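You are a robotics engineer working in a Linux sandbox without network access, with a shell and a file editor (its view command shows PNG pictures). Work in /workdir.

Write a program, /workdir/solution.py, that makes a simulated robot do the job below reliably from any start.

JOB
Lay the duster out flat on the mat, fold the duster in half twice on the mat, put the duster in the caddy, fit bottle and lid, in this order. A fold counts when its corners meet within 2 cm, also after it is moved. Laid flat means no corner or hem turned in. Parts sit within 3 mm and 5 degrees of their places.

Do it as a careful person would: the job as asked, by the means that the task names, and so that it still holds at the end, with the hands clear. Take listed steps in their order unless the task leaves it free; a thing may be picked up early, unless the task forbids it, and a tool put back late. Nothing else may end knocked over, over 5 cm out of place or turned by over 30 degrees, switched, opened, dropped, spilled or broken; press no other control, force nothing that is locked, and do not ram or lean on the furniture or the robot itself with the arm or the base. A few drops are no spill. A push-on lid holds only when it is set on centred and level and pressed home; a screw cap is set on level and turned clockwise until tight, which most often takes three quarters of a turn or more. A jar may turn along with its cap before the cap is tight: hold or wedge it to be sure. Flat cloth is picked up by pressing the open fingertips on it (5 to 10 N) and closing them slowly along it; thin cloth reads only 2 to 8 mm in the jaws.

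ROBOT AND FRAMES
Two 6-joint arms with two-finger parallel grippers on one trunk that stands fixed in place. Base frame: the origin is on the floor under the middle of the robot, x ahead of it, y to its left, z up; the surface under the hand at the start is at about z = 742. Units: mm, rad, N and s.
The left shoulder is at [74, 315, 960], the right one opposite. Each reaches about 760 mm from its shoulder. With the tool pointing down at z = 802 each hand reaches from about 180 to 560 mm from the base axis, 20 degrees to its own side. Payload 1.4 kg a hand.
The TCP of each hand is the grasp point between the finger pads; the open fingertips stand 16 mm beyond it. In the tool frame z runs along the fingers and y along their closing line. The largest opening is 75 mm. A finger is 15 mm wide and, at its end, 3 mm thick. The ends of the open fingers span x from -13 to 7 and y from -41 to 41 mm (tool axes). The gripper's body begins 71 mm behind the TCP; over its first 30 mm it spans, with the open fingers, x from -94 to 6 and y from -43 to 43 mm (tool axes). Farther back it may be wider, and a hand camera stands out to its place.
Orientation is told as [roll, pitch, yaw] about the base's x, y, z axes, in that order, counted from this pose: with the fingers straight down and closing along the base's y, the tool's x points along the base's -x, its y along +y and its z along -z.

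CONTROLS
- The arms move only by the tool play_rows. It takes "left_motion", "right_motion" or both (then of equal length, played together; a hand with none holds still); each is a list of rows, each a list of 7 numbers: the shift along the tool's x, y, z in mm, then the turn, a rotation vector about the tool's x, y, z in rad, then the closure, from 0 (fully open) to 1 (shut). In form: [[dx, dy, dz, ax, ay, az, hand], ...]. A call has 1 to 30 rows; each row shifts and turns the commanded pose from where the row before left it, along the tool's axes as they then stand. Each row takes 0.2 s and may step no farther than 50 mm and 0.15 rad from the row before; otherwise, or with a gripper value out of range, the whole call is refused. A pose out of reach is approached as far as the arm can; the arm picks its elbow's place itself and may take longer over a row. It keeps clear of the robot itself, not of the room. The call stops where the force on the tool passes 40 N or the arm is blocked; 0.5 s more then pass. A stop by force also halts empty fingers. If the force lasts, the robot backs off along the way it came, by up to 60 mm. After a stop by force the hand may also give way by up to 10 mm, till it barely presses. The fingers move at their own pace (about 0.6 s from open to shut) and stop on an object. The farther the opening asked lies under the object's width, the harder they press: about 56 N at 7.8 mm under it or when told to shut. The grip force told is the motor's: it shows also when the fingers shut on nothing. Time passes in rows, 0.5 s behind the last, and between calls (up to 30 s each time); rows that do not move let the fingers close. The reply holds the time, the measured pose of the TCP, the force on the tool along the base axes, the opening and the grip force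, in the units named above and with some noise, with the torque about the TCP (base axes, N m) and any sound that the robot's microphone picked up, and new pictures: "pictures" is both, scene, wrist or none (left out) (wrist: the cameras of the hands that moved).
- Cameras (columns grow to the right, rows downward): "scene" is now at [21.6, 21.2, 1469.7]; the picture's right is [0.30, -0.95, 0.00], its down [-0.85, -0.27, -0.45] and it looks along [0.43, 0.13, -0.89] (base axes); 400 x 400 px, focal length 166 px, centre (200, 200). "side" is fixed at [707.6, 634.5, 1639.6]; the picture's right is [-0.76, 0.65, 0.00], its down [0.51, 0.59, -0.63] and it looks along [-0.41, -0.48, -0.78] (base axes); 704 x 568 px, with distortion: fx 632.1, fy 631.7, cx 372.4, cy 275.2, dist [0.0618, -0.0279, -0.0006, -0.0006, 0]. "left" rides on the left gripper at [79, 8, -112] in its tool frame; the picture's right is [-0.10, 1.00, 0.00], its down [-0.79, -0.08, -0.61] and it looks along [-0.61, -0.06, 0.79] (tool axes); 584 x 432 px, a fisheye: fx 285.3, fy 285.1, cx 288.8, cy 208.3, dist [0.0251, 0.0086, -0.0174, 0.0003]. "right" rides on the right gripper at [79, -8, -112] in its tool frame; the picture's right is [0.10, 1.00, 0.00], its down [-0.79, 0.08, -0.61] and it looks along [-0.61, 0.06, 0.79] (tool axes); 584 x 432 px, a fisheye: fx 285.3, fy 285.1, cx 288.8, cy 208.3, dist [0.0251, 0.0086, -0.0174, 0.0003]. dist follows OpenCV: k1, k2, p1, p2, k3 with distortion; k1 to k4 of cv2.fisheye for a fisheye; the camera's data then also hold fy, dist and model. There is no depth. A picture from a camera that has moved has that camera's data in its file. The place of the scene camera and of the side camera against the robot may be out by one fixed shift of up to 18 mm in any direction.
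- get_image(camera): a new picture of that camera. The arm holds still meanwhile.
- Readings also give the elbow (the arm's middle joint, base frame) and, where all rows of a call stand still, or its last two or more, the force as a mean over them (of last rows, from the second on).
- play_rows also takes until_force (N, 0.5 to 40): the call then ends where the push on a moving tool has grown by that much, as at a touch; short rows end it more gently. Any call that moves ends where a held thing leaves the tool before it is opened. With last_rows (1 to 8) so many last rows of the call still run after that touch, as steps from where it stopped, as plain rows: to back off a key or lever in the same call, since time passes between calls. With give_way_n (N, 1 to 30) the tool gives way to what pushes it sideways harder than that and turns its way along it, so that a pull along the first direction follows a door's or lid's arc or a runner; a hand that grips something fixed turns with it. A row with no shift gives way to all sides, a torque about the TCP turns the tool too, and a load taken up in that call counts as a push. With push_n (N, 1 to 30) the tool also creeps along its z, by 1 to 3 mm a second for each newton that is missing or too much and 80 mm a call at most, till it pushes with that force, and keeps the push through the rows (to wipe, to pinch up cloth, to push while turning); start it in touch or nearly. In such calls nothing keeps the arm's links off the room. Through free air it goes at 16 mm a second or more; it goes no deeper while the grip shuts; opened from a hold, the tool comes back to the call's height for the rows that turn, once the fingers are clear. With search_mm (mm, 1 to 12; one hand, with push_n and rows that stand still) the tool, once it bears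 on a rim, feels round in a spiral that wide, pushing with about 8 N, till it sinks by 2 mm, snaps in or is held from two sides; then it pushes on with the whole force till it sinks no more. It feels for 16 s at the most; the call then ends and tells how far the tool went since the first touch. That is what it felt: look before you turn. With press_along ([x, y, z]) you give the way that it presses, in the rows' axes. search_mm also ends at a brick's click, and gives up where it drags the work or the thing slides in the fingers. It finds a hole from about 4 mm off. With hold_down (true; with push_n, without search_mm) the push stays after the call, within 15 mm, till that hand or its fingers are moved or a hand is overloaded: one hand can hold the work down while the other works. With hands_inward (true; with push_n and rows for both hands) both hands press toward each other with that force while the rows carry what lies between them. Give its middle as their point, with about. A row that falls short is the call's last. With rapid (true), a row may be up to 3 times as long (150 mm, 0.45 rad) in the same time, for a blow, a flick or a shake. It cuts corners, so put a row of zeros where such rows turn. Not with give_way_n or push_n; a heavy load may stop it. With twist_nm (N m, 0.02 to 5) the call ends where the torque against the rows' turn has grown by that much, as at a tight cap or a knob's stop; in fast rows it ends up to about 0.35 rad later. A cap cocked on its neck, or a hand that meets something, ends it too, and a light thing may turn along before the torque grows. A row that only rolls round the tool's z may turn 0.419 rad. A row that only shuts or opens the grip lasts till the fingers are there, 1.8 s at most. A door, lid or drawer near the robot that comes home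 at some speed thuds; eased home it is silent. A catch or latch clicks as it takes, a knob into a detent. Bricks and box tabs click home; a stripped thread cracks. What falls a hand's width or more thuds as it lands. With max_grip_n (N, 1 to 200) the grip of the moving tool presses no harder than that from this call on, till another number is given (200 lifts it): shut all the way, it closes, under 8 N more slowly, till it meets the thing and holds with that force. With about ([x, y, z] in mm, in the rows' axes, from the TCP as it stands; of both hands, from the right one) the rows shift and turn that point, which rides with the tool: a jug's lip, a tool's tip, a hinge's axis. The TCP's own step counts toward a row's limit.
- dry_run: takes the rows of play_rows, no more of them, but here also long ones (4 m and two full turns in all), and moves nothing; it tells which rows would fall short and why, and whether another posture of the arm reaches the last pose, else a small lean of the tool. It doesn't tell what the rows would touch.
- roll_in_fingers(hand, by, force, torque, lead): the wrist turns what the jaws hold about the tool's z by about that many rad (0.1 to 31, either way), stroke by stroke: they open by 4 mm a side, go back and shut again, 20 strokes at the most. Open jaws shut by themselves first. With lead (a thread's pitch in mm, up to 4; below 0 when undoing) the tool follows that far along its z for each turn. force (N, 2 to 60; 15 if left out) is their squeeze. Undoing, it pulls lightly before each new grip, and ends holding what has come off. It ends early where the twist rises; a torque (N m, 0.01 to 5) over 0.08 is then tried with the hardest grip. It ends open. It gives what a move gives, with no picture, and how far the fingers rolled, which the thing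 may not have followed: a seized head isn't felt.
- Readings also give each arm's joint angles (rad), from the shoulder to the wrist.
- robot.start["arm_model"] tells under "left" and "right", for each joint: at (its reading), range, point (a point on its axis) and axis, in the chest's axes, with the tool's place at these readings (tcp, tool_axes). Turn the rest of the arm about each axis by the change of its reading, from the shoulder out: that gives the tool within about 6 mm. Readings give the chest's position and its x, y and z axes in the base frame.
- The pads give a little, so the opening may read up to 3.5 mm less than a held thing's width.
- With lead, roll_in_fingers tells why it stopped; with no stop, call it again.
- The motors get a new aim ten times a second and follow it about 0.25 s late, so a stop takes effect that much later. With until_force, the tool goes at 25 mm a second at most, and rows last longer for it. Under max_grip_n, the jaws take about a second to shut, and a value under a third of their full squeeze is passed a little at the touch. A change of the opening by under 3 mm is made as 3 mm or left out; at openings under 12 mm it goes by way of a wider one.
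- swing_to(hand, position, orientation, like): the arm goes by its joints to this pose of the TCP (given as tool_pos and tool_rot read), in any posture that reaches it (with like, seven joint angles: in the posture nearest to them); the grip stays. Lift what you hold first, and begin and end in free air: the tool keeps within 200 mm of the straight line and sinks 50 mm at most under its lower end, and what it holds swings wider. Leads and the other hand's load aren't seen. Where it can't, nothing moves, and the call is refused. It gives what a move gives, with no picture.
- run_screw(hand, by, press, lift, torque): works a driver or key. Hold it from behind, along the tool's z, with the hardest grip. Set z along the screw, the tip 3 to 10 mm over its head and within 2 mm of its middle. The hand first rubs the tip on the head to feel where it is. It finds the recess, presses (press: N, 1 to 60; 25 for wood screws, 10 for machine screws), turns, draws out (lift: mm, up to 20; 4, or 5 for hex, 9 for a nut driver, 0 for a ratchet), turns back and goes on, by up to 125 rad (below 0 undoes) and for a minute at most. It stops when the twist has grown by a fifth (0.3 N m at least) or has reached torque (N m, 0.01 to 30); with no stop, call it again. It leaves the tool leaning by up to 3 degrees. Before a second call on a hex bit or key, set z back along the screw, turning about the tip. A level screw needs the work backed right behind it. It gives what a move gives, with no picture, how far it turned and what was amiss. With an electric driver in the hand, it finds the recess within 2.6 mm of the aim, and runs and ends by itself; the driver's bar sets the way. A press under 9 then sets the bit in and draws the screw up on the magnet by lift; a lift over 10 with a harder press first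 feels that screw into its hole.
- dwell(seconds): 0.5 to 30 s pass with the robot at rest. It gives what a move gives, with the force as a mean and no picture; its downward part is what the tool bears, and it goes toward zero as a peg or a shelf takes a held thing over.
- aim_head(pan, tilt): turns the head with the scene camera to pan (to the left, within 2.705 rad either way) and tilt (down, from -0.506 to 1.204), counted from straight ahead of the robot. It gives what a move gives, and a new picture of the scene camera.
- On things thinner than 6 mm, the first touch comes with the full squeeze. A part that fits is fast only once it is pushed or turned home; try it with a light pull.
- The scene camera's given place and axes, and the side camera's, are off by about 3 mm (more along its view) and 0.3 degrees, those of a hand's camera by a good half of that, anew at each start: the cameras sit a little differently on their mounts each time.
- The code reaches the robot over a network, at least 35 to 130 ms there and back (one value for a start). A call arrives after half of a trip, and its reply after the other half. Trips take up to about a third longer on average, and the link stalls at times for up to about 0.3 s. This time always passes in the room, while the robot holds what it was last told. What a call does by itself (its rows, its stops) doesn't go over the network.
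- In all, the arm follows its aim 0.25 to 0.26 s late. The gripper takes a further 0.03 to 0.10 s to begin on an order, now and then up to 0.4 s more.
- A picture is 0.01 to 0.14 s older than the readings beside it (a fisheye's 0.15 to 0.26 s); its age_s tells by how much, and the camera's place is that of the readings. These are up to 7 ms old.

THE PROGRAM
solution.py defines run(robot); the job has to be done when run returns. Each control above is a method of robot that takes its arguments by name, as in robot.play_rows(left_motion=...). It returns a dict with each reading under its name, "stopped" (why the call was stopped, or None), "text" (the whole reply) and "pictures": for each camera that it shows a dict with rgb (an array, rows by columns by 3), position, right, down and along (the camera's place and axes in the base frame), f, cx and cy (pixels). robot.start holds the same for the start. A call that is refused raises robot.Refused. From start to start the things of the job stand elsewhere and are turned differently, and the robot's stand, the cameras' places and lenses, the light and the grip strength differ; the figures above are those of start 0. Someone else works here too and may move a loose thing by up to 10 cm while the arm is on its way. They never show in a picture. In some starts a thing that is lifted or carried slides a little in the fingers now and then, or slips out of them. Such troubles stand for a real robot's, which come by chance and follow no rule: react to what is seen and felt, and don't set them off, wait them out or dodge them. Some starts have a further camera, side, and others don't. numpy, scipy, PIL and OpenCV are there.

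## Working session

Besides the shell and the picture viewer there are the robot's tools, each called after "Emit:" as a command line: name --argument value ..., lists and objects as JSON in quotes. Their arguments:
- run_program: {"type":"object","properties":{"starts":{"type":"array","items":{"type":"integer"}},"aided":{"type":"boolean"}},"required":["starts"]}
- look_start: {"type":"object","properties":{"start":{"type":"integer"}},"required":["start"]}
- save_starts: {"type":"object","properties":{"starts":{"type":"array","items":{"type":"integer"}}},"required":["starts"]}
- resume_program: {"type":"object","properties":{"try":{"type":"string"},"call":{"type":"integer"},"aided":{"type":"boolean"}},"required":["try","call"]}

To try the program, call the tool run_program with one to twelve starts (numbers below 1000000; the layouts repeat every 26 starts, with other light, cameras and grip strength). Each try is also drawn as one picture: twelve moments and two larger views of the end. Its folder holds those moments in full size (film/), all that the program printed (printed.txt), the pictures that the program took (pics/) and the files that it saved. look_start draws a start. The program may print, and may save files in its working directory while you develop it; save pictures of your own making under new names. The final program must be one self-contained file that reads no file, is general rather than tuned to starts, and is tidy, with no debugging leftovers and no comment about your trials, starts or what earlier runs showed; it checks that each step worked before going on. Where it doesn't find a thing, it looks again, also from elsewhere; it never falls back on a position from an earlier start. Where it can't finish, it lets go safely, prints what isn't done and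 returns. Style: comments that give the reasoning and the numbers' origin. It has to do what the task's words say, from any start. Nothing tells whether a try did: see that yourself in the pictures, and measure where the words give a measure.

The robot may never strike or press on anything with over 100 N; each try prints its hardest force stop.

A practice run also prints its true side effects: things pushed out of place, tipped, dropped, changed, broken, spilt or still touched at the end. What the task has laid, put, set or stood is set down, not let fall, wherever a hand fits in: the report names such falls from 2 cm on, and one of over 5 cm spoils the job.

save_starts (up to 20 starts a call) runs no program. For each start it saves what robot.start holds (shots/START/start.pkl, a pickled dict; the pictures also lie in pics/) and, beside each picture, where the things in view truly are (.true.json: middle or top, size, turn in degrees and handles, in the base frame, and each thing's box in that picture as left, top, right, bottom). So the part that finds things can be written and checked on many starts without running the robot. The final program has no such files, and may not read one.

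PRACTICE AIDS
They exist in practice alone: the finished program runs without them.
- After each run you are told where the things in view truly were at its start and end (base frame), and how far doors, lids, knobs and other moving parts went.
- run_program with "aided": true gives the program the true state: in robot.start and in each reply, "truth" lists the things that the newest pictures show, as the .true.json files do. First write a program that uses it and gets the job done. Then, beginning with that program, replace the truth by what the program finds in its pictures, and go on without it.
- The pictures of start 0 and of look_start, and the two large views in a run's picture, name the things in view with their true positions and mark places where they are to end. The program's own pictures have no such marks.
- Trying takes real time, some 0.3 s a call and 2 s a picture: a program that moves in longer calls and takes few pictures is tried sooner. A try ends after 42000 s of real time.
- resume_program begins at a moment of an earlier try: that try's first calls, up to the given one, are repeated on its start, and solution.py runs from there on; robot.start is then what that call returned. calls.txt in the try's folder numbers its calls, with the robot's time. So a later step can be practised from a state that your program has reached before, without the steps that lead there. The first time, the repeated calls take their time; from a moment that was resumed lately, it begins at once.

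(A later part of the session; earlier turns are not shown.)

```bash
cd /workdir; for s in 0 1 2 3 4 5; do echo "=== $s"; grep -v ' view ' runs/009_start$s/dev.txt | grep -v stretch | cut -c1-170; done
```

```text
=== 0
[8 17s] mat off [ 9.5 -4.7] 0.00
[29 58s] ROUND 0 spread 0.17 true 0.20 top 810.00 unseen 0 [0.33, 0.29, 0.17, 0.16, 0.13, 0.11] False
[29 58s] pair 0.07 0.07
[30 64s] grips left [484.5  23.  743.9] q 0.33 own 1 3.44 yaw-out 0 pitch 0.05
[38 76s] STOPPED stopped in row 4 (left hand): the held thing left the tool; the commanded pose is now the measured one | 
[39 77s] held [] [0.0, 0.0]
[42 83s] ROUND 1 spread 0.18 true 0.21 top 804.00 unseen 0 [0.47, 0.18, 0.18, 0.17, 0.13, 0.04] False
[43 88s] grips left [484.1  16.8 743.4] q 0.47 own 1 3.50 yaw-out 0 pitch 0.05
[51 100s] STOPPED stopped in row 5 (left hand): the held thing left the tool; the commanded pose is now the measured one | 
[52 101s] held [] [0.0, 0.0]
[55 107s] ROUND 2 spread 0.18 true 0.22 top 809.00 unseen 0 [0.34, 0.29, 0.17, 0.16, 0.13, 0.04] False
[55 107s] pair 0.07 0.07
[56 113s] grips left [531.6 224.9 744. ] q 0.34 own 3 28.72 yaw-out 180 pitch -0.00
[63 123s] held ['left'] [2.1, 0.0]
[67 138s] second right [429.3  68.  744. ] q 0.30 own 0 21.69 yaw-out 0 pitch 0.15
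[75 150s] held ['left', 'right'] [1.8, 2.6]
[86 172s] ROUND 3 spread 0.47 true 0.50 top 778.00 unseen 0 [0.92, 0.87, 0.19, 0.16, 0.12, 0.07] False
[86 172s] pair 0.77 0.17
[86 172s] grips left [444.7 205.6 743.5] q 0.87 own 3 2.92 yaw-out -180 pitch -0.00
[86 172s] grips right [425.1 -84.9 746.4] q 0.92 own 0 3.84 yaw-out -180 pitch -0.00
[95 187s] STOPPED stopped in row 5 (left hand): the held thing left the tool; the commanded pose is now the measured one | 
[96 188s] held ['right'] [0.0, 1.8]
[101 206s] second left [471.9 243.5 744. ] q 0.90 own 2 2.82 yaw-out 0 pitch -0.00
[109 218s] held ['left', 'right'] [1.8, 1.8]
[122 244s] ROUND 4 spread 0.44 true 0.48 top 755.00 unseen 0 [0.62, 0.45, 0.32, 0.02] False
[123 249s] grips left [564.4 -95.1 744.3] q 0.62 own 0 9.21 yaw-out 0 pitch 0.70
[131 261s] held ['left'] [2.3, 0.0]
[135 276s] second right [548.9  96.1 744. ] q 0.22 own 2 7.80 yaw-out 22 pitch 0.75
[143 288s] held ['left', 'right'] [2.3, 2.1]
[155 317s] ROUND 5 spread 0.45 true 0.49 top 776.00 unseen 0 [0.62, 0.13, 0.11, 0.11, 0.08, 0.07] False
[155 317s] pair 0.21 0.12
[155 317s] grips left [384.2 140.2 749.7] q 0.62 own 3 2.87 yaw-out -179 pitch -0.00
[155 317s] grips right [ 525.9 -109.7  744. ] q 0.11 own 2 2.51 yaw-out -180 pitch 0.10
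[164 332s] held ['right'] [0.0, 2.1]
[169 352s] second left [483.8 117.9 744. ] q 0.22 own 3 106.21 yaw-out 0 pitch -0.00
[177 364s] held ['right'] [0.0, 1.8]
[183 374s] ROUND 6 spread 0.31 true 0.37 top 765.00 unseen 0 [0.45, 0.33, 0.25, 0.17, 0.07, 0.03] False
[184 379s] grips left [ 282.3 -110.6  747. ] q 0.45 own 2 3.25 yaw-out 0 pitch -0.00
[192 393s] held ['left'] [2.1, 0.0]
[196 409s] second right [305.6 -54.  744. ] q 0.62 own 0 2.73 yaw-out -180 pitch -0.00
[203 422s] held ['left', 'right'] [1.8, 2.3]
[212 442s] FAILED the duster does not lie flat
=== 1
[8 16s] mat off [-0.8 -8.2] 0.00
[29 59s] ROUND 0 spread 0.20 true 0.23 top 802.00 unseen 0 [0.55, 0.12, 0.11, 0.09, 0.08, 0.03] False
[29 59s] pair 0.12 0.12
[30 65s] grips left [537.8 223.9 744.7] q 0.55 own 3 3.21 yaw-out -180 pitch -0.00
[37 75s] STOPPED stopped in row 5 (left hand): the held thing left the tool; the commanded pose is now the measured one | 
[38 76s] held [] [0.0, 0.0]
[41 82s] ROUND 1 spread 0.21 true 0.24 top 801.00 unseen 0 [0.45, 0.23, 0.12, 0.09, 0.06, 0.06] False
[42 88s] grips left [530.7 232.7 744.7] q 0.45 own 3 3.11 yaw-out -180 pitch -0.00
[50 99s] held [] [0.0, 0.0]
[53 105s] ROUND 2 spread 0.21 true 0.24 top 801.00 unseen 0 [0.83, 0.23, 0.14, 0.12, 0.07, 0.06] False
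[53 105s] pair 0.18 0.18
[54 111s] grips left [525.8 237.7 744. ] q 0.83 own 3 3.09 yaw-out -180 pitch -0.00
[61 121s] STOPPED stopped in row 5 (left hand): the held thing left the tool; the commanded pose is now the measured one | 
[62 122s] held [] [0.0, 0.0]
[65 128s] ROUND 3 spread 0.22 true 0.25 top 800.00 unseen 0 [0.8, 0.11, 0.1, 0.09, 0.06, 0.04] False
[66 134s] grips left [523.  240.5 744.8] q 0.80 own 3 2.24 yaw-out -180 pitch -0.00
[74 145s] held [] [0.0, 0.0]
[77 152s] ROUND 4 spread 0.22 true 0.25 top 800.00 unseen 0 [0.55, 0.11, 0.09, 0.04, 0.04, 0.02] False
[77 152s] pair 0.12 0.12
[78 158s] grips left [518.2 242.4 744.4] q 0.55 own 3 2.38 yaw-out -180 pitch -0.00
[85 167s] STOPPED stopped in row 3 (left hand): the held thing left the tool; the commanded pose is now the measured one | 
[87 170s] STOPPED stopped in row 5 (left hand): the held thing left the tool; the commanded pose is now the measured one | 
[88 171s] held ['left'] [0.6, 0.0]
[92 187s] second right [504.   35.1 744. ] q 0.09 own 1 67.93 yaw-out -180 pitch 0.45
[100 199s] held ['left', 'right'] [0.6, 1.8]
[110 222s] ROUND 5 spread 0.20 true 0.23 top 784.00 unseen 0 [0.39, 0.35, 0.34, 0.09, 0.04, 0.01] False
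[111 227s] grips left [ 485.2 -120.2  747.9] q 0.39 own 3 1.01 yaw-out 0 pitch 0.45
[119 240s] held ['left'] [1.8, 0.0]
[123 255s] second right [516.6 121.  744. ] q 0.47 own 2 109.68 yaw-out 0 pitch 0.55
[131 269s] held ['left', 'right'] [1.8, 1.6]
[143 293s] ROUND 6 spread 0.70 true 0.73 top 776.00 unseen 0 [1.0, 0.85, 0.29, 0.11, 0.06, 0.05] False
[143 293s] pair 0.96 0.09
[143 293s] grips left [330.5 121.3 744.2] q 1.00 own 2 3.63 yaw-out -179 pitch -0.00
[143 293s] grips right [ 439.1 -145.4  747.8] q 0.85 own 1 0.98 yaw-out -180 pitch -0.00
[152 307s] held ['left'] [2.0, 0.0]
[157 326s] second right [334.6  17.5 744. ] q 0.78 own 1 17.14 yaw-out 173 pitch -0.00
[165 338s] held ['left'] [2.0, 0.0]
[168 342s] FAILED the duster does not lie flat
=== 2
[8 17s] mat off [-11.9  -2.2] -0.00
[29 59s] ROUND 0 spread 0.18 true 0.22 top 811.00 unseen 0 [0.75, 0.12, 0.1, 0.09, 0.06, 0.06] False
[29 59s] pair 0.16 0.16
[30 65s] grips left [532.1 212.6 743.9] q 0.75 own 3 25.69 yaw-out -180 pitch -0.00
[38 75s] STOPPED stopped in row 5 (left hand): the held thing left the tool; the commanded pose is now the measured one | 
[39 76s] held ['left'] [0.5, 0.0]
[43 92s] second right [493.8  29.3 744. ] q 0.18 own 1 57.18 yaw-out -180 pitch 0.35
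[51 104s] held ['left', 'right'] [0.5, 4.3]
[68 140s] ROUND 1 spread 0.23 true 0.29 top 796.00 unseen 0 [0.36, 0.25, 0.2, 0.15, 0.13, 0.08] False
[68 140s] pair 0.08 0.08
[69 145s] grips left [ 502.8 -137.3  764.9] q 0.36 own 2 6.30 yaw-out 0 pitch 0.50
[77 156s] held ['left'] [2.7, 0.0]
[81 171s] second right [380.6  71.9 744. ] q 0.22 own 1 3.50 yaw-out 0 pitch -0.00
[89 186s] held ['left', 'right'] [2.7, 1.6]
[99 208s] ROUND 2 spread 0.52 true 0.56 top 789.00 unseen 0 [0.44, 0.15, 0.1, 0.09, 0.04, 0.03] False
[99 208s] pair 0.07 0.07
[100 213s] grips left [574.4 -70.5 744. ] q 0.44 own 1 2.42 yaw-out 0 pitch 0.55
[108 224s] held [] [0.0, 0.0]
[109 228s] STOPPED stopped in row 5 (left hand): the held thing left the tool; the commanded pose is now the measured one | 
[112 232s] ROUND 3 spread 0.56 true 0.59 top 787.00 unseen 0 [0.54, 0.21, 0.17, 0.08, 0.05, 0.03] False
[112 232s] pair 0.09 0.08
[112 232s] grips left [590.  162.9 744. ] q 0.03 own 2 34.28 yaw-out 0 pitch 0.25
[112 232s] grips right [561.4 -64.5 742.7] q 0.54 own 1 3.27 yaw-out 15 pitch 0.60
[121 248s] held ['left', 'right'] [4.6, 1.9]
[133 278s] ROUND 4 spread 0.66 true 0.70 top 776.00 unseen 0 [0.97, 0.59, 0.2, 0.12, 0.05, 0.05] False
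[133 278s] pair 0.66 0.10
[133 278s] grips left [311.2  14.1 750.3] q 0.97 own 0 2.54 yaw-out -180 pitch -0.00
[133 278s] grips right [581.8 -74.6 742.4] q 0.59 own 1 4.64 yaw-out 14 pitch 0.55
[143 297s] held ['left', 'right'] [1.9, 1.6]
[153 321s] ROUND 5 spread 0.86 true 0.89 top 765.00 unseen 0 [0.74, 0.51, 0.3, 0.27, 0.13, 0.04] False
[153 321s] pair 0.44 0.03
[153 321s] grips left [272.  198.3 744. ] q 0.30 own 0 4.22 yaw-out -179 pitch -0.00
[153 321s] grips right [284.4 -81.4 751.2] q 0.74 own 1 19.86 yaw-out -180 pitch -0.00
[162 335s] STOPPED stopped in row 4 (right hand): the held thing left the tool; the commanded pose is now the measured one | 
[163 336s] held ['left'] [2.2, 0.3]
[168 355s] second right [340.3  21.8 744. ] q 0.90 own 1 60.27 yaw-out -180 pitch -0.00
[176 367s] held ['left', 'right'] [2.2, 1.9]
[186 394s] ROUND 6 spread 0.76 true 0.80 top 773.00 unseen 0 [0.59, 0.22, 0.19, 0.13, 0.08, 0.08] False
[186 394s] pair 0.27 0.03
[186 394s] grips left [276.  199.2 749.2] q 0.13 own 0 5.25 yaw-out -180 pitch -0.00
[186 394s] grips right [275.9 -91.9 755.3] q 0.59 own 1 56.87 yaw-out -180 pitch -0.00
[195 407s] held ['left', 'right'] [1.9, 1.6]
[202 424s] FAILED the duster does not lie flat
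=== 3
[8 14s] mat off [8.6 3.6] 0.00
[29 58s] ROUND 0 spread 0.19 true 0.21 top 801.00 unseen 0 [0.2, 0.2, 0.2, 0.07, 0.05, 0.05] False
[29 58s] pair 0.04 0.04
[30 62s] grips right [442.3 -97.6 757.7] q 0.20 own 1 51.46 yaw-out 0 pitch -0.00
[38 74s] held ['right'] [0.0, 2.2]
[45 97s] second None
[45 97s] held ['right'] [0.0, 1.9]
[54 116s] ROUND 1 spread 0.18 true 0.20 top 798.00 unseen 0 [0.27, 0.15, 0.13, 0.08, 0.04, 0.04] False
[55 120s] grips right [ 276.2 -130.7  744.1] q 0.27 own 3 2.70 yaw-out 0 pitch -0.00
[63 131s] held ['right'] [0.0, 2.6]
[67 148s] second left [447.1  18.9 744. ] q 0.90 own 1 1.81 yaw-out 180 pitch -0.00
[75 160s] held ['right'] [0.0, 2.6]
[84 183s] ROUND 2 spread 0.48 true 0.51 top 768.00 unseen 0 [1.0, 0.61, 0.54, 0.17, 0.07, 0.05] False
[84 183s] pair 0.18 0.18
[85 188s] grips right [447.8  22.7 742.5] q 1.00 own 1 3.05 yaw-out 0 pitch 0.05
[93 201s] held [] [0.0, 0.0]
[99 216s] ROUND 3 spread 0.46 true 0.51 top 767.00 unseen 0 [0.75, 0.58, 0.57, 0.26, 0.1, 0.09] False
[100 220s] grips right [451.   23.9 744.2] q 0.75 own 1 3.19 yaw-out 0 pitch 0.05
[108 233s] held [] [0.0, 0.0]
[114 248s] ROUND 4 spread 0.46 true 0.50 top 767.00 unseen 0 [1.0, 0.59, 0.55, 0.18, 0.09, 0.09] False
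[114 248s] pair 0.19 0.19
[115 253s] grips right [452.6  27.1 744.3] q 1.00 own 1 3.21 yaw-out 0 pitch 0.10
[123 266s] held ['right'] [0.0, 1.6]
[127 281s] second left [443.   48.9 744. ] q 0.90 own 3 2.31 yaw-out -180 pitch -0.00
[134 292s] held ['right'] [0.0, 1.6]
[143 310s] ROUND 5 spread 0.43 true 0.46 top 776.00 unseen 0 [1.0, 0.57, 0.41, 0.18, 0.09] False
[144 314s] grips right [442.7  51.1 746.6] q 1.00 own 3 3.17 yaw-out 0 pitch 0.10
[152 328s] held ['right'] [0.0, 1.6]
[156 344s] second left [420.9  52.4 744. ] q 0.90 own 1 2.74 yaw-out 180 pitch -0.00
[164 356s] held ['right'] [0.0, 1.6]
[173 375s] ROUND 6 spread 0.42 true 0.45 top 773.00 unseen 0 [0.91, 0.59, 0.37, 0.1, 0.08, 0.06] False
[173 375s] pair 0.19 0.19
[174 379s] grips right [417.5  54.1 742.8] q 0.91 own 1 3.69 yaw-out 0 pitch 0.05
[182 392s] held [] [0.0, 0.0]
[182 392s] FAILED the duster does not lie flat
=== 4
[8 15s] mat off [-0.  14.4] 0.00
[29 57s] ROUND 0 spread 0.22 true 0.25 top 810.00 unseen 0 [0.44, 0.44, 0.16, 0.11, 0.08, 0.04] False
[29 57s] pair 0.10 0.10
[30 62s] grips right [634.8   6.8 744. ] q 0.44 own 2 69.87 yaw-out 0 pitch 0.75
[38 75s] held ['right'] [0.0, 1.4]
[42 91s] second left [463.9  15.3 744. ] q 0.74 own 3 20.40 yaw-out 0 pitch -0.00
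[50 103s] held ['right'] [0.3, 1.4]
[56 118s] ROUND 1 spread 0.09 true 0.17 top 1098.00 unseen 0 [0.12, 0.1, 0.08, 0.06, 0.05, 0.03] False
[57 122s] grips left [484.5  91.9 744. ] q 0.12 own 2 65.35 yaw-out 0 pitch -0.00
[59 126s] held [] [30.3, 0.0]
[62 132s] ROUND 2 spread 0.16 true 0.18 top 815.00 unseen 0 [0.11, 0.08, 0.08, 0.04, 0.03, 0.03] False
[62 132s] pair 0.02 0.02
[63 136s] grips right [325.5 118.7 750.5] q 0.11 own 1 77.59 yaw-out -180 pitch -0.00
[71 147s] held ['right'] [0.0, 1.4]
[76 165s] second None
[76 165s] held ['right'] [0.0, 1.4]
[82 181s] ROUND 3 spread 0.27 true 0.29 top 792.00 unseen 0 [0.48, 0.47, 0.17, 0.1, 0.06, 0.01] False
[82 181s] pair 0.11 0.11
[83 185s] grips right [387.5  37.6 742.8] q 0.48 own 1 2.29 yaw-out 0 pitch -0.00
[91 198s] held ['right'] [0.0, 1.5]
[95 213s] second left [459.9  -1.4 744. ] q 0.39 own 3 44.65 yaw-out 0 pitch -0.00
[103 225s] held ['right'] [0.0, 1.5]
[112 243s] ROUND 4 spread 0.47 true 0.52 top 778.00 unseen 0 [0.44, 0.25, 0.13, 0.1, 0.08, 0.07] False
[112 243s] pair 0.08 0.08
[113 247s] grips right [458.4   1.4 752.5] q 0.44 own 3 38.66 yaw-out 0 pitch 0.05
[121 259s] held [] [0.0, 0.0]
[127 273s] ROUND 5 spread 0.46 true 0.52 top 774.00 unseen 0 [0.44, 0.1, 0.09, 0.09, 0.09, 0.09] False
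[128 276s] grips right [460.7  -5.  752.7] q 0.44 own 3 32.08 yaw-out 0 pitch -0.00
[136 290s] held ['right'] [0.0, 1.5]
[140 305s] second left [451.7  38.2 744. ] q 0.72 own 0 2.28 yaw-out 0 pitch -0.00
[148 317s] held ['left', 'right'] [2.2, 1.5]
[160 340s] ROUND 6 spread 0.66 true 0.69 top 769.00 unseen 0 [0.77, 0.69, 0.34, 0.12, 0.07, 0.03] False
[160 340s] pair 0.61 0.08
[160 340s] grips left [559.3 147.4 748.8] q 0.69 own 0 7.20 yaw-out 0 pitch 0.15
[160 340s] grips right [295.1  84.8 754.5] q 0.77 own 3 2.21 yaw-out 0 pitch -0.00
[169 353s] held ['left'] [2.0, 0.0]
[174 374s] second right [322.5 -64.8 744. ] q 0.25 own 2 125.60 yaw-out -180 pitch -0.00
[182 386s] STOPPED stopped in row 4 (right hand): the held thing left the tool; the commanded pose is now the measured one | 
[183 387s] held ['left'] [1.9, 0.0]
[186 392s] FAILED the duster does not lie flat
=== 5
[8 18s] mat off [-17.4 -10.6] -0.00
[29 63s] ROUND 0 spread 0.19 true 0.21 top 794.00 unseen 0 [0.1, 0.08, 0.08, 0.05, 0.04, 0.04] False
[29 63s] pair 0.02 0.02
[30 67s] grips left [472.  121.  765.4] q 0.10 own 3 52.44 yaw-out 0 pitch -0.00
[38 80s] held ['left'] [1.7, 0.0]
[42 95s] second right [365.7  73.4 744. ] q 0.73 own 1 3.25 yaw-out -180 pitch 0.10
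[50 108s] held ['left'] [1.7, 0.0]
[59 126s] ROUND 1 spread 0.43 true 0.45 top 773.00 unseen 0 [0.81, 0.62, 0.36, 0.21, 0.16, 0.09] False
[59 126s] pair 0.19 0.17
[59 126s] grips left [250.6 336.9 756.6] q 0.36 own 2 2.98 yaw-out 154 pitch -0.00
[59 126s] grips right [300.5 116.6 747.8] q 0.81 own 3 2.28 yaw-out -180 pitch 0.10
[68 141s] held ['left'] [1.7, 0.0]
[73 161s] second right [377.8  64.  744. ] q 0.25 own 1 68.29 yaw-out -180 pitch 0.10
[81 174s] held ['left'] [1.7, 0.0]
[88 191s] STOPPED stopped in row 25 (right hand): the arm was blocked; the commanded pose is now the measured one | 
[88 191s] FAILED stopped in row 25 (right hand): the arm was blocked; the commanded pose is now the measured one
[94 197s] ROUND 3 spread 0.37 true 0.40 top 766.00 unseen 0 [0.56, 0.29, 0.25, 0.24, 0.09, 0.02] False
[95 199s] grips left [366.6  63.5 753.2] q 0.56 own 1 74.33 yaw-out 0 pitch -0.00
[103 215s] held [] [0.0, 0.0]
[106 218s] ROUND 4 spread 0.26 true 0.40 top 779.00 unseen 0 [0.32, 0.32, 0.24, 0.22, 0.21, 0.19] False
[106 218s] pair 0.10 0.07
[106 218s] grips left [236.4 252.1 748.7] q 0.32 own 2 10.65 yaw-out -180 pitch -0.00
[106 218s] grips right [373.4  51.7 744. ] q 0.10 own 3 16.33 yaw-out -180 pitch 0.05
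[115 231s] held [] [0.0, 0.0]
[118 234s] ROUND 5 spread 0.36 true 0.38 top 775.00 unseen 0 [0.62, 0.21, 0.21, 0.2, 0.15, 0.12] False
[118 234s] pair 0.20 0.14
[118 234s] grips left [208.9 262.9 744. ] q 0.21 own 2 4.56 yaw-out -156 pitch -0.00
[118 234s] grips right [447.7 180.5 744.5] q 0.62 own 3 2.84 yaw-out 162 pitch 0.80
[119 238s] STOPPED stopped in row 7 (left hand): the force on the tool passed its limit at 50 N (the readings are from after the stop); the commanded pose is now the meas
[119 238s] FAILED stopped in row 7 (left hand): the force on the tool passed its limit at 50 N (the readings are from after the stop); the commanded pose is now the measu
[131 250s] ROUND 6 spread 0.29 true 0.38 top 775.00 unseen 79 [0.58, 0.36, 0.18, 0.11, 0.05, 0.05] False
[132 252s] grips left [434.6 186.1 744. ] q 0.58 own 3 16.86 yaw-out 0 pitch -0.00
[137 261s] STOPPED stopped in row 5 (left hand): the force on the tool passed its limit at 51 N (the readings are from after the stop); the commanded pose is now the meas
[137 261s] SOUND ['heard: thud, thud']
[137 261s] FAILED stopped in row 5 (left hand): the force on the tool passed its limit at 51 N (the readings are from after the stop); the commanded pose is now the measu
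[140 267s] FAILED the duster does not lie flat
```

```bash
cd /workdir; for s in 6 7 8 9 10 11; do echo "=== $s"; grep -v ' view ' runs/009_start$s/dev.txt | grep -v -e stretch -e pair | sed 's/the commanded pose is now.*//; s/stopped in row//' | cut -c1-130; done
```

```text
=== 6
[8 15s] mat off [0.6 9.4] -0.00
[29 57s] ROUND 0 spread 0.16 true 0.20 top 798.00 unseen 0 [0.23, 0.15, 0.11, 0.07, 0.06, 0.06] False
[30 63s] grips left [437.9 160.3 753.7] q 0.23 own 3 25.65 yaw-out -180 pitch -0.00
[38 73s] held ['left'] [2.1, 0.0]
[42 89s] second right [541.4 -24.2 744. ] q 0.90 own 1 2.60 yaw-out 15 pitch 0.60
[50 101s] held ['left'] [2.1, 0.0]
[56 110s] ROUND 1 spread 0.46 true 0.49 top 777.00 unseen 14 [0.46, 0.33, 0.33] False
[57 115s] grips left [338.   14.2 755.6] q 0.46 own 0 55.77 yaw-out 0 pitch -0.00
[65 126s] held ['left'] [2.3, 0.0]
[69 143s] second right [520.3  46.  744. ] q 0.90 own 0 1.62 yaw-out 17 pitch 0.65
[77 154s] held ['left', 'right'] [2.3, 1.6]
[89 178s] ROUND 2 spread 0.51 true 0.54 top 766.00 unseen 0 [0.79, 0.56, 0.04, 0.03, 0.02, 0.02] False
[89 178s] grips left [396.3  64.9 749.5] q 0.79 own 3 2.78 yaw-out -180 pitch -0.00
[89 178s] grips right [ 594.1 -130.5  744. ] q 0.03 own 0 1.46 yaw-out 145 pitch 0.45
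[98 194s] STOPPED  5 (left hand): the held thing left the tool; 
[99 195s] held ['right'] [0.0, 1.8]
[104 213s] second left [372.5 135.1 744. ] q 0.22 own 1 62.31 yaw-out -179 pitch -0.00
[112 227s] STOPPED  4 (left hand): the held thing left the tool; 
[113 228s] held ['right'] [0.0, 1.6]
[119 240s] ROUND 3 spread 0.38 true 0.44 top 780.00 unseen 0 [0.59, 0.32, 0.24, 0.12, 0.04] False
[120 245s] grips left [545.4 130.8 745.1] q 0.59 own 2 2.25 yaw-out 0 pitch 0.10
[128 257s] held ['left'] [1.4, 0.0]
[132 272s] second right [494.5 106.4 744. ] q 0.90 own 1 1.37 yaw-out 26 pitch 0.45
[140 284s] held ['left', 'right'] [1.4, 1.4]
[151 311s] ROUND 4 spread 0.53 true 0.74 top 763.00 unseen 0 [0.33, 0.06, 0.05, 0.03, 0.02, 0.01] False
[152 316s] grips left [463.4 174.3 744. ] q 0.33 own 3 20.77 yaw-out -180 pitch -0.00
[160 327s] held [] [0.0, 0.0]
[163 333s] ROUND 5 spread 0.68 true 0.71 top 764.00 unseen 0 [0.38, 0.36, 0.33, 0.13, 0.09, 0.07] False
[163 333s] grips left [423.7 203.1 744. ] q 0.33 own 3 27.32 yaw-out -180 pitch -0.00
[163 333s] grips right [331.5 -68.5 745.3] q 0.36 own 0 11.25 yaw-out -180 pitch -0.00
[172 347s] STOPPED  4 (left hand): the held thing left the tool; 
[173 348s] held ['right'] [0.0, 2.1]
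[178 367s] second left [514.1  45.9 744. ] q 0.21 own 1 94.49 yaw-out 0 pitch 0.10
[180 371s] held ['right'] [29.9, 2.1]
[186 381s] ROUND 6 spread 0.06 true 0.38 top 788.00 unseen 0 [0.08, 0.04, 0.03] False
[187 387s] grips left [518.4 156.  744. ] q 0.08 own 2 2.74 yaw-out 0 pitch -0.00
[195 398s] held ['left'] [1.8, 0.0]
[196 405s] STOPPED  27 (left hand): the arm was blocked; 
[196 405s] FAILED  27 (left hand): the arm was blocked; 
[199 411s] FAILED the duster does not lie flat
=== 7
[8 18s] mat off [-16.2  12. ] -0.00
[29 60s] ROUND 0 spread 0.21 true 0.25 top 802.00 unseen 0 [0.16, 0.13, 0.11, 0.07, 0.04, 0.02] False
[30 66s] grips left [402.7 192.5 774.5] q 0.16 own 3 9.38 yaw-out 0 pitch -0.00
[37 76s] held ['left'] [2.0, 0.0]
[41 93s] second right [352.8  59.3 744. ] q 0.25 own 3 38.90 yaw-out -180 pitch 0.05
[49 107s] STOPPED  5 (right hand): the held thing left the tool; 
[50 108s] held ['left'] [1.7, 0.0]
[59 123s] ROUND 1 spread 0.28 true 0.32 top 786.00 unseen 0 [0.18, 0.17, 0.14, 0.11, 0.11, 0.1] False
[59 123s] grips left [275.8 331.  751.9] q 0.17 own 2 6.12 yaw-out -180 pitch -0.00
[59 123s] grips right [480.9 106.3 757.3] q 0.18 own 0 77.38 yaw-out 0 pitch 0.40
[68 137s] held ['left', 'right'] [2.9, 3.5]
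[79 161s] ROUND 2 spread 0.48 true 0.52 top 776.00 unseen 0 [0.49, 0.19, 0.18, 0.07, 0.05, 0.03] False
[79 161s] grips left [345.4  71.5 749.3] q 0.49 own 1 3.64 yaw-out -180 pitch -0.00
[79 161s] grips right [ 504.6 -110.5  744. ] q 0.03 own 0 31.15 yaw-out -180 pitch 0.10
[82 166s] held [] [29.9, 29.9]
[85 172s] ROUND 3 spread 0.48 true 0.52 top 776.00 unseen 0 [0.59, 0.18, 0.09, 0.06, 0.03, 0.01] False
[86 177s] grips left [344.9  72.  749.8] q 0.59 own 1 3.11 yaw-out -180 pitch -0.00
[94 189s] held [] [0.0, 0.0]
[97 195s] ROUND 4 spread 0.48 true 0.53 top 776.00 unseen 0 [0.43, 0.17, 0.11, 0.07, 0.06, 0.0] False
[97 195s] grips left [554.3 227.6 757.7] q 0.11 own 2 9.91 yaw-out -176 pitch -0.00
[97 195s] grips right [345.1  69.  749.5] q 0.43 own 1 3.25 yaw-out -180 pitch -0.00
[106 211s] held ['left', 'right'] [2.3, 1.4]
[117 239s] ROUND 5 spread 0.62 true 0.67 top 779.00 unseen 0 [1.0, 0.81, 0.47, 0.01] False
[117 239s] grips left [531.4  14.  743.6] q 1.00 own 0 3.60 yaw-out 0 pitch 0.25
[117 239s] grips right [258.9 -64.7 749.1] q 0.81 own 1 3.79 yaw-out -180 pitch -0.00
[124 252s] STOPPED  8 (left hand): the force on the tool passed its limit at 46 N (the readings are from after the stop); 
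[124 252s] FAILED  8 (left hand): the force on the tool passed its limit at 46 N (the readings are from after the stop); 
[130 265s] ROUND 6 spread 0.61 true 0.66 top 779.00 unseen 0 [1.0, 0.61, 0.49, 0.02, 0.01] False
[131 270s] grips left [255.1 -63.  748.5] q 1.00 own 1 3.19 yaw-out 0 pitch -0.00
[139 285s] STOPPED  5 (left hand): the held thing left the tool; 
[140 285s] held [] [0.0, 0.0]
[140 285s] FAILED the duster does not lie flat
=== 8
[8 15s] mat off [-6.1 -6.8] -0.00
[29 55s] ROUND 0 spread 0.18 true 0.20 top 808.00 unseen 0 [0.24, 0.15, 0.13, 0.12, 0.1, 0.04] False
[30 60s] grips left [522.9  27.5 747.6] q 0.24 own 1 3.21 yaw-out 0 pitch 0.25
[38 72s] held ['left'] [1.7, 0.0]
[42 87s] second right [392.4 -54.1 744. ] q 0.88 own 0 1.34 yaw-out 0 pitch -0.00
[50 99s] held ['left', 'right'] [1.7, 1.9]
[62 122s] ROUND 1 spread 0.55 true 0.57 top 779.00 unseen 0 [1.0, 0.43, 0.18, 0.15] False
[62 122s] grips left [324.1  21.2 746.1] q 1.00 own 3 3.23 yaw-out -180 pitch -0.00
[62 122s] grips right [ 558.6 -137.7  753.9] q 0.43 own 0 9.23 yaw-out -180 pitch -0.00
[71 140s] STOPPED  5 (left hand): the held thing left the tool; 
[72 141s] held ['right'] [0.0, 1.9]
[77 161s] second left [330.7 129.3 744. ] q 0.61 own 1 59.64 yaw-out -179 pitch -0.00
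[85 174s] held ['left', 'right'] [1.4, 1.9]
[96 204s] ROUND 2 spread 0.72 true 0.76 top 767.00 unseen 0 [0.9, 0.66, 0.57, 0.22, 0.13, 0.03] False
[96 204s] grips left [266.5 158.5 752.5] q 0.66 own 3 70.99 yaw-out -180 pitch -0.00
[96 204s] grips right [ 260.5 -139.6  744. ] q 0.57 own 0 7.71 yaw-out -180 pitch -0.00
[105 218s] held ['left', 'right'] [1.7, 2.4]
[115 240s] ROUND 3 spread 0.74 true 0.77 top 763.00 unseen 0 [0.9, 0.64, 0.33, 0.19, 0.17, 0.05] False
[115 240s] grips left [431.7 208.9 744. ] q 0.90 own 2 2.54 yaw-out -180 pitch -0.00
[115 240s] grips right [513.6 -56.1 749.6] q 0.19 own 1 11.27 yaw-out 0 pitch 0.10
[124 256s] held ['left'] [1.9, 0.0]
[129 276s] second right [ 447.5 -130.6  744. ] q 0.88 own 0 1.32 yaw-out 0 pitch -0.00
[137 287s] held ['left', 'right'] [1.9, 1.9]
[148 311s] ROUND 4 spread 0.44 true 0.47 top 767.00 unseen 0 [0.56, 0.51, 0.14, 0.03] False
[149 315s] grips left [581.5 221.9 744. ] q 0.56 own 2 4.95 yaw-out -177 pitch -0.00
[157 326s] held ['left'] [2.2, 0.0]
[161 342s] second right [382.6 -35.4 744. ] q 0.13 own 3 67.59 yaw-out -180 pitch -0.00
[169 355s] held ['left'] [1.9, 0.0]
[178 374s] ROUND 5 spread 0.25 true 0.29 top 791.00 unseen 0 [0.44, 0.39, 0.31, 0.08, 0.07, 0.06] False
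[178 374s] grips left [298.8 246.8 751.2] q 0.31 own 2 7.37 yaw-out -179 pitch -0.00
[178 374s] grips right [476.5  16.4 744. ] q 0.07 own 0 50.54 yaw-out 0 pitch 0.15
[187 389s] held ['left', 'right'] [2.2, 2.2]
[199 418s] ROUND 6 spread 0.44 true 0.48 top 771.00 unseen 0 [0.32, 0.29, 0.22, 0.15, 0.08] False
[199 418s] grips left [557.6 191.4 744. ] q 0.08 own 2 0.84 yaw-out 0 pitch -0.00
[199 418s] grips right [376.6  40.4 756.8] q 0.29 own 1 21.45 yaw-out -6 pitch -0.00
[209 442s] held ['left'] [1.9, 0.0]
[215 464s] second right [325.4 -80.9 744. ] q 0.56 own 0 8.07 yaw-out -180 pitch -0.00
[223 478s] held ['left', 'right'] [1.9, 2.6]
[232 497s] FAILED the duster does not lie flat
=== 9
[8 16s] mat off [-12.4  -1.7] 0.00
[29 55s] ROUND 0 spread 0.22 true 0.24 top 804.00 unseen 0 [0.57, 0.2, 0.17, 0.13, 0.11, 0.1] False
[30 61s] grips left [662.1 258.4 744. ] q 0.57 own 3 57.60 yaw-out 0 pitch 0.65
[38 75s] held [] [0.0, 0.0]
[41 81s] ROUND 1 spread 0.21 true 0.24 top 804.00 unseen 0 [0.49, 0.2, 0.15, 0.14, 0.13, 0.11] False
[42 87s] grips left [654.2 239.7 758.5] q 0.49 own 2 50.37 yaw-out 0 pitch 0.60
[50 98s] STOPPED  5 (left hand): the held thing left the tool; 
[51 99s] held [] [0.0, 0.0]
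[54 105s] ROUND 2 spread 0.21 true 0.25 top 804.00 unseen 0 [0.57, 0.39, 0.13, 0.13, 0.11, 0.02] False
[55 111s] grips left [588.5 277.  753.4] q 0.57 own 3 22.43 yaw-out 3 pitch -0.20
[63 122s] held ['left'] [2.4, 0.0]
[68 142s] second right [510.5 200.2 744. ] q 0.85 own 1 69.99 yaw-out 19 pitch 0.80
[76 156s] held ['left', 'right'] [2.4, 1.6]
[88 181s] ROUND 3 spread 0.43 true 0.46 top 782.00 unseen 0 [1.0, 0.37, 0.13, 0.12, 0.09, 0.07] False
[89 186s] grips left [436.5  27.7 746.6] q 1.00 own 0 3.23 yaw-out -180 pitch -0.00
[97 200s] held ['left'] [2.0, 0.0]
[101 217s] second right [560.4 170.3 744. ] q 0.17 own 2 114.75 yaw-out 0 pitch 0.80
[109 230s] held ['left', 'right'] [2.0, 1.2]
[121 261s] ROUND 4 spread 0.43 true 0.46 top 782.00 unseen 0 [0.55, 0.32, 0.08, 0.06, 0.01] False
[122 266s] grips left [419.2  75.5 746.5] q 0.55 own 3 2.65 yaw-out 180 pitch -0.00
[130 280s] held ['left'] [1.2, 0.0]
[134 296s] second right [387.1 103.1 744. ] q 0.43 own 2 25.94 yaw-out -180 pitch 0.25
[142 308s] held ['left', 'right'] [1.2, 2.4]
[154 334s] ROUND 5 spread 0.75 true 0.80 top 779.00 unseen 0 [0.53, 0.52, 0.34, 0.08, 0.04, 0.04] False
[154 334s] grips left [338.8 214.  751.5] q 0.53 own 1 6.35 yaw-out -180 pitch -0.00
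[154 334s] grips right [324.8 -41.6 748.5] q 0.34 own 2 5.96 yaw-out -180 pitch -0.00
[163 347s] held ['left', 'right'] [2.8, 2.4]
[173 371s] ROUND 6 spread 0.75 true 0.80 top 782.00 unseen 0 [0.59, 0.49, 0.07, 0.05, 0.04, 0.04] False
[173 371s] grips left [320.1 228.3 745. ] q 0.07 own 1 2.11 yaw-out -180 pitch -0.00
[173 371s] grips right [316.5 -34.1 748.3] q 0.59 own 2 4.64 yaw-out -180 pitch -0.00
[182 385s] held ['left', 'right'] [2.8, 2.0]
[189 402s] FAILED the duster does not lie flat
=== 10
[8 17s] mat off [ -8.7 -12.4] -0.00
[29 58s] ROUND 0 spread 0.17 true 0.20 top 805.00 unseen 0 [0.73, 0.39, 0.37, 0.05, 0.05, 0.03] False
[30 63s] grips left [436.4 211.1 743.3] q 0.73 own 3 2.51 yaw-out -180 pitch -0.00
[37 73s] held ['left'] [1.2, 0.0]
[41 89s] second right [424.5 -19.8 744. ] q 0.74 own 1 3.17 yaw-out 0 pitch -0.00
[49 104s] held ['left'] [1.2, 0.0]
[55 113s] ROUND 1 spread 0.32 true 0.35 top 780.00 unseen 0 [0.75, 0.74, 0.6, 0.2, 0.11, 0.05] False
[55 113s] grips left [299.8 262.5 744. ] q 0.75 own 3 99.22 yaw-out -179 pitch -0.00
[55 113s] grips right [424.  -22.7 744.4] q 0.74 own 1 4.21 yaw-out 0 pitch -0.00
[64 125s] held ['left'] [1.9, 0.0]
[69 144s] second right [332.9   3.3 744. ] q 0.90 own 1 71.01 yaw-out -180 pitch -0.00
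[77 157s] held ['left', 'right'] [1.6, 1.9]
[88 182s] ROUND 2 spread 0.51 true 0.55 top 766.00 unseen 0 [1.0, 0.67, 0.65, 0.22, 0.13] False
[88 182s] grips left [416.8 168.3 748.4] q 0.22 own 2 11.80 yaw-out 0 pitch -0.00
[88 182s] grips right [476.5 -53.5 742.9] q 1.00 own 0 3.39 yaw-out 0 pitch -0.00
[97 197s] held ['left', 'right'] [1.9, 1.9]
[115 227s] ROUND 3 spread 0.25 true 0.42 top 777.00 unseen 0 [0.4, 0.04] False
[116 231s] grips left [437.5  83.  744. ] q 0.40 own 3 24.72 yaw-out -180 pitch -0.00
[124 243s] held [] [0.0, 0.0]
[130 254s] ROUND 4 spread 0.38 true 0.44 top 773.00 unseen 0 [0.92, 0.19, 0.03, 0.03, 0.01] False
[130 254s] grips left [396.1 100.4 744.9] q 0.92 own 1 4.91 yaw-out -180 pitch -0.00
[130 254s] grips right [ 559.5 -102.5  748.3] q 0.19 own 0 9.90 yaw-out 172 pitch 0.45
[139 266s] held ['right'] [0.0, 2.5]
[144 284s] second left [345.1 157.7 744. ] q 0.29 own 3 50.79 yaw-out -165 pitch -0.00
[152 297s] held ['left', 'right'] [1.2, 2.2]
[165 327s] ROUND 5 spread 0.73 true 0.76 top 767.00 unseen 0 [0.72, 0.32, 0.28, 0.12, 0.11, 0.09] False
[165 327s] grips left [494.4 233.8 750.5] q 0.72 own 2 6.47 yaw-out 0 pitch -0.00
[165 327s] grips right [535.4   5.6 748.8] q 0.11 own 3 28.73 yaw-out 0 pitch 0.30
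[174 340s] held ['left'] [1.9, 0.0]
[180 362s] second right [366.2 -37.3 744. ] q 0.53 own 0 6.44 yaw-out -180 pitch -0.00
[187 373s] held ['left', 'right'] [2.2, 2.2]
[198 397s] ROUND 6 spread 0.31 true 0.35 top 778.00 unseen 0 [0.56, 0.28, 0.1, 0.06, 0.02] False
[199 402s] grips left [451.9 119.7 746.2] q 0.56 own 1 3.33 yaw-out 0 pitch -0.00
[207 416s] STOPPED  5 (left hand): the held thing left the tool; 
[208 416s] held [] [0.0, 0.0]
[208 416s] FAILED the duster does not lie flat
=== 11
[8 17s] mat off [-1.5 15.1] 0.00
[30 65s] ROUND 0 spread 0.20 true 0.23 top 813.00 unseen 0 [0.38, 0.15, 0.08, 0.06, 0.05, 0.04] False
[31 71s] grips left [636.9 208.3 761.6] q 0.38 own 3 67.14 yaw-out 0 pitch 0.45
[39 84s] held ['left'] [2.4, 0.0]
[43 100s] second right [519.3 137.1 744. ] q 0.67 own 0 3.20 yaw-out 131 pitch 0.75
[51 114s] held ['left', 'right'] [2.4, 1.4]
[64 139s] ROUND 1 spread 0.53 true 0.56 top 777.00 unseen 0 [1.0, 0.27, 0.23, 0.05, 0.01] False
[64 139s] grips left [402.9  92.1 745.4] q 1.00 own 1 2.68 yaw-out -180 pitch -0.00
[64 139s] grips right [630.4 -63.  743.9] q 0.27 own 0 7.12 yaw-out 63 pitch 0.65
[73 155s] STOPPED  6 (left hand): the held thing left the tool; 
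[74 156s] held ['right'] [0.0, 1.8]
[79 175s] second left [509.8 212.9 744. ] q 0.90 own 2 2.23 yaw-out -180 pitch -0.00
[86 188s] held ['left', 'right'] [2.1, 1.4]
[100 217s] ROUND 2 spread 0.42 true 0.46 top 769.00 unseen 0 [0.64, 0.63, 0.21, 0.07] False
[101 222s] grips left [463.3 115.2 743.9] q 0.64 own 1 3.89 yaw-out 180 pitch -0.00
[108 232s] held [] [0.0, 0.0]
[111 238s] ROUND 3 spread 0.42 true 0.45 top 767.00 unseen 0 [0.61, 0.4, 0.09, 0.03, 0.02] False
[112 244s] grips left [463.2 114.2 743.2] q 0.61 own 1 3.73 yaw-out -180 pitch -0.00
[120 256s] held [] [0.0, 0.0]
[123 262s] ROUND 4 spread 0.42 true 0.46 top 766.00 unseen 0 [0.45, 0.43, 0.11, 0.07, 0.02] False
[124 268s] grips left [462.  112.5 744.2] q 0.45 own 1 3.59 yaw-out -180 pitch -0.00
[132 280s] STOPPED  5 (left hand): the held thing left the tool; 
[133 280s] held [] [0.0, 0.0]
[136 286s] ROUND 5 spread 0.42 true 0.46 top 766.00 unseen 0 [0.52, 0.47, 0.11, 0.07, 0.02] False
[136 286s] grips left [461.  112.4 743.8] q 0.52 own 1 3.64 yaw-out -180 pitch -0.00
[136 286s] grips right [610.3 -62.6 760.2] q 0.07 own 0 41.49 yaw-out 54 pitch 0.55
[145 301s] STOPPED  5 (left hand): the held thing left the tool; 
[146 302s] held ['right'] [0.0, 7.3]
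[152 322s] second left [575.4 181.1 744. ] q 0.34 own 2 5.81 yaw-out 0 pitch 0.20
[160 333s] held ['left', 'right'] [2.1, 2.4]
[173 360s] ROUND 6 spread 0.43 true 0.47 top 770.00 unseen 0 [0.35, 0.28, 0.17, 0.16, 0.15, 0.06] False
[174 365s] grips left [624.5 301.  744. ] q 0.35 own 2 3.70 yaw-out -16 pitch 0.55
[182 378s] held ['left'] [2.4, 0.0]
[187 395s] second right [466.1  48.1 744. ] q 0.15 own 0 24.12 yaw-out -180 pitch 0.35
[195 410s] held ['left', 'right'] [2.1, 2.4]
[205 429s] FAILED the duster does not lie flat
```

```bash
cd /workdir; cat e3.py | head -120; cat vw2.py mont.py
```

```text
def grasp(hand,xy,yaw,free=0.6,z=MAT_Z,flip=0.0):
    best=(np.inf,None)
    for dy in np.arange(-free,free+.01,.1):
        for k,y in enumerate((yaw+dy,yaw+dy+np.pi)):
            for pitch in np.arange(-.6,.71,.05):
                c=abs(pitch)*1.5+abs(dy)+0.1*abs(wrap(y-bearing(hand,xy)))+flip*k
                if c>=best[0]: continue
                s=Stance(at(xy,z),y,pitch)
                if reaches(hand,*s.leant(hand,0)) and reaches(hand,*s.moved(25*UP).leant(hand,0)): best=(c,s)
    return best[1]
def pinch(rig,G,opening=45,force=6):
    for h in G: rig.arms[h].closure=1-opening/OPENING
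    up=lambda dz:{h:s.moved(dz*UP) for h,s in G.items()}
    rig.swing({h:s.raised_to(880) for h,s in G.items()})
    rig.line((up(45),30),still=3)
    for h in G: rig.look(h)
    rig.line((up(10),15),still=1); rig.settle(G,2.0,1); rig.line((up(2),10))
    if force: rig.press(G,force)
    for h in G: say('press err',rig.arms[h].pose()[0]-rig.arms[h].goal[0],rig.arms[h].force)
    rig.grip({h:0 for h in G},rows=5,still=1)
    rig.line((up(50),15),still=1)
    for h in G: rig.look(h); say('width',rig.arms[h].width)
    return all(rig.arms[h].width>.5 for h in G)
def release(rig,hands):
    rig.grip({h:32 for h in hands},rows=2,still=1)
    rig.line(({h:rig.arms[h].stance.moved(40*UP) for h in hands},15),({h:rig.arms[h].stance.raised_to(880) for h in hands},40))
def overview(rig,h,n=2,keep_other=False,c=None):
    if not keep_other: park(rig,[OTHER[h]])
    vs=[]
    for i in range(n): vs.append(look_at(rig,h,spread_over(Square(rig.mat.centre+(-40,0) if c is None else c,0,160),MAT_Z),370,unlike=vs))
def S(h,xy,z,yaw,pitch=0): return Stance(at(xy,z),wrist_yaw(h,xy,yaw),pitch)
def run(robot):
    robot=Spy(robot); rig=Rig(robot); calibrate(rig)
    off=rig.mat.centre-truth('mat',True)['top'][:2]; say('mat off',off,rig.mat.yaw)
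    C=lambda:np.array(truth('duster')['own_corners'])+at(off,0)
    mid=lambda:np.array(truth('duster')['centre'])[:2]+off
    var=int(os.getcwd().split('start')[-1]); m=rig.mat.centre
    h='left' if m[1]>40 else 'right'; o=OTHER[h]; sd=SIDE[h]; x=m[0]-80
    say('STEP heap',h,var)
    for dz in (28,40):
        g=grasp(h,mid(),bearing(h,mid()),z=truth('duster')['top_z']-dz)
        if pinch(rig,{h:g},50,0): break
    top=S(h,(x,m[1]+sd*130),1070,bearing(h,(x,m[1])))
    rig.line(({h:top},35))
    if var%2:
        rig.line(*[({h:top.moved(UP*z)},50) for z in (-45,0,-45,0,-45,0)],still=1)
    side(rig); L=1070-C()[:,2].min(); say('hang',L)
    z1=min(1070,MAT_Z+L+10)
    rig.line(({h:top.raised_to(z1)},35),({h:S(h,(x,m[1]+sd*(130-L*.95)),780,top.yaw)},30))
    release(rig,[h]); overview(rig,h)
    say('STEP corner')
    c=C(); i=int(np.argmax(c[:,1]*sd)); d=unit(mid()-c[i,:2])
    if not pinch(rig,{h:grasp(h,c[i,:2]+d*18,heading(d),flip=.3)}): return
    y0=rig.arms[h].stance.yaw; rel=(0,np.pi/2,np.pi)[(var//2)%3]
    yaw=-sd*(np.pi/2-rel); say('rel',rel,'pinched facing in',float(np.cos(y0-heading(d))))
    rig.line(({h:S(h,(x,m[1]),1000,y0)},35),({h:S(h,(x,m[1]-sd*200),1190,yaw)},35),still=3); side(rig)
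    c=C(); say('diag',norm(c[i]-c[(i+2)%4]),norm(c[i]-c[(i+1)%4]),norm(c[i]-c[(i-1)%4]))
    rig.line(({h:S(h,(x,m[1]+sd*190),800,yaw)},30),still=1)
    side(rig); overview(rig,o,2,True,np.array([x,m[1]-sd*70]))
    say('STEP second')
    c=C(); j=max(((i+1)%4,(i-1)%4),key=lambda j:abs(c[j,0]-mid()[0])); d=unit(mid()-c[j,:2])
    g=grasp(o,c[j,:2]+d*14,heading(d),z=max(MAT_Z,c[j,2]-10))
    if g is None or not pinch(rig,{o:g},36,6 if c[j,2]<752 else 0): return
    side_len=300; yc=np.clip(0,m[1]-40,m[1]+40)
    both=lambda x,z,w,yaw,pitch=0:{k:S(k,(x,yc+SIDE[k]*w/2),z,SIDE[k]*yaw,pitch) for k in SIDE}
    x0=max(m[0]-200,230); x1=m[0]+105
    rig.line((both(x0+60,900,230,0),30),(both(x0,1060,250,0),30),still=2); side(rig); c=C(); say('edge',norm(c[i]-c[j]),norm(c[(i+2)%4]-c[(j+2)%4]),rig.arms[h].force)
    rig.line((both(x0,1060,275,0),10),still=2); side(rig); c=C(); say('edge',norm(c[i]-c[j]),norm(c[(i+2)%4]-c[(j+2)%4]),rig.arms[h].force)
    rig.line((both(x1-30,765,275,0.3),30),(both(x1,750,275,0.4),15),still=1); side(rig)
    release(rig,SIDE); overview(rig,h); side(rig)
    park(rig,SIDE,2); save_state(rig,'a')
import sys,glob,pickle,cv2,numpy as np
from mont import mont
# vw2.py run starts(comma) cols scale ids...
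run=sys.argv[1]; starts=sys.argv[2].split(','); cols=int(sys.argv[3]); sc=float(sys.argv[4]); ids=[]
for a in sys.argv[5:]:
    if '-' in a[1:]: x,y=a.split('-'); ids+=range(int(x),int(y)+1)
    else: ids.append(int(a))
ims=[];labs=[]
for s in starts:
    d=glob.glob(f'runs/{run}_start{s}')[0]; n=len(glob.glob(d+'/views/*.png'))
    for i in ids:
        i=i if i>=0 else n+i
        m=cv2.imread(f'{d}/views/{i:03d}.png') if i<n else None
        if m is None: m=np.zeros((432,584,3),np.uint8)
        if m.shape[0]>500: m=cv2.resize(m[:500,60:660],(518,432),interpolation=cv2.INTER_AREA)
        ims.append(m); labs.append(f's{s} {i}')
mont(ims,cols,'v/a.png',sc,labs)
import sys,cv2,numpy as np
def mont(files,cols,out,scale=1.0,labels=None):
    ims=[cv2.imread(f) if isinstance(f,str) else f for f in files]
    ims=[cv2.resize(i,None,fx=scale,fy=scale,interpolation=cv2.INTER_AREA if scale<1 else cv2.INTER_CUBIC) for i in ims]
    h=max(i.shape[0] for i in ims); w=max(i.shape[1] for i in ims)
    rows=(len(ims)+cols-1)//cols
    M=np.zeros((rows*h,cols*w,3),np.uint8)
    for k,i in enumerate(ims):
        r,c=divmod(k,cols); M[r*h:r*h+i.shape[0],c*w:c*w+i.shape[1]]=i
        l=labels[k] if labels else (files[k][-28:] if isinstance(files[k],str) else str(k))
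        cv2.putText(M,l,(c*w+3,r*h+14),0,0.45,(0,0,0),3);cv2.putText(M,l,(c*w+3,r*h+14),0,0.45,(255,255,255),1)
    cv2.imwrite(out,M)
if __name__=='__main__':
    mont(sys.argv[4:],int(sys.argv[2]),sys.argv[1],float(sys.argv[3]))
```

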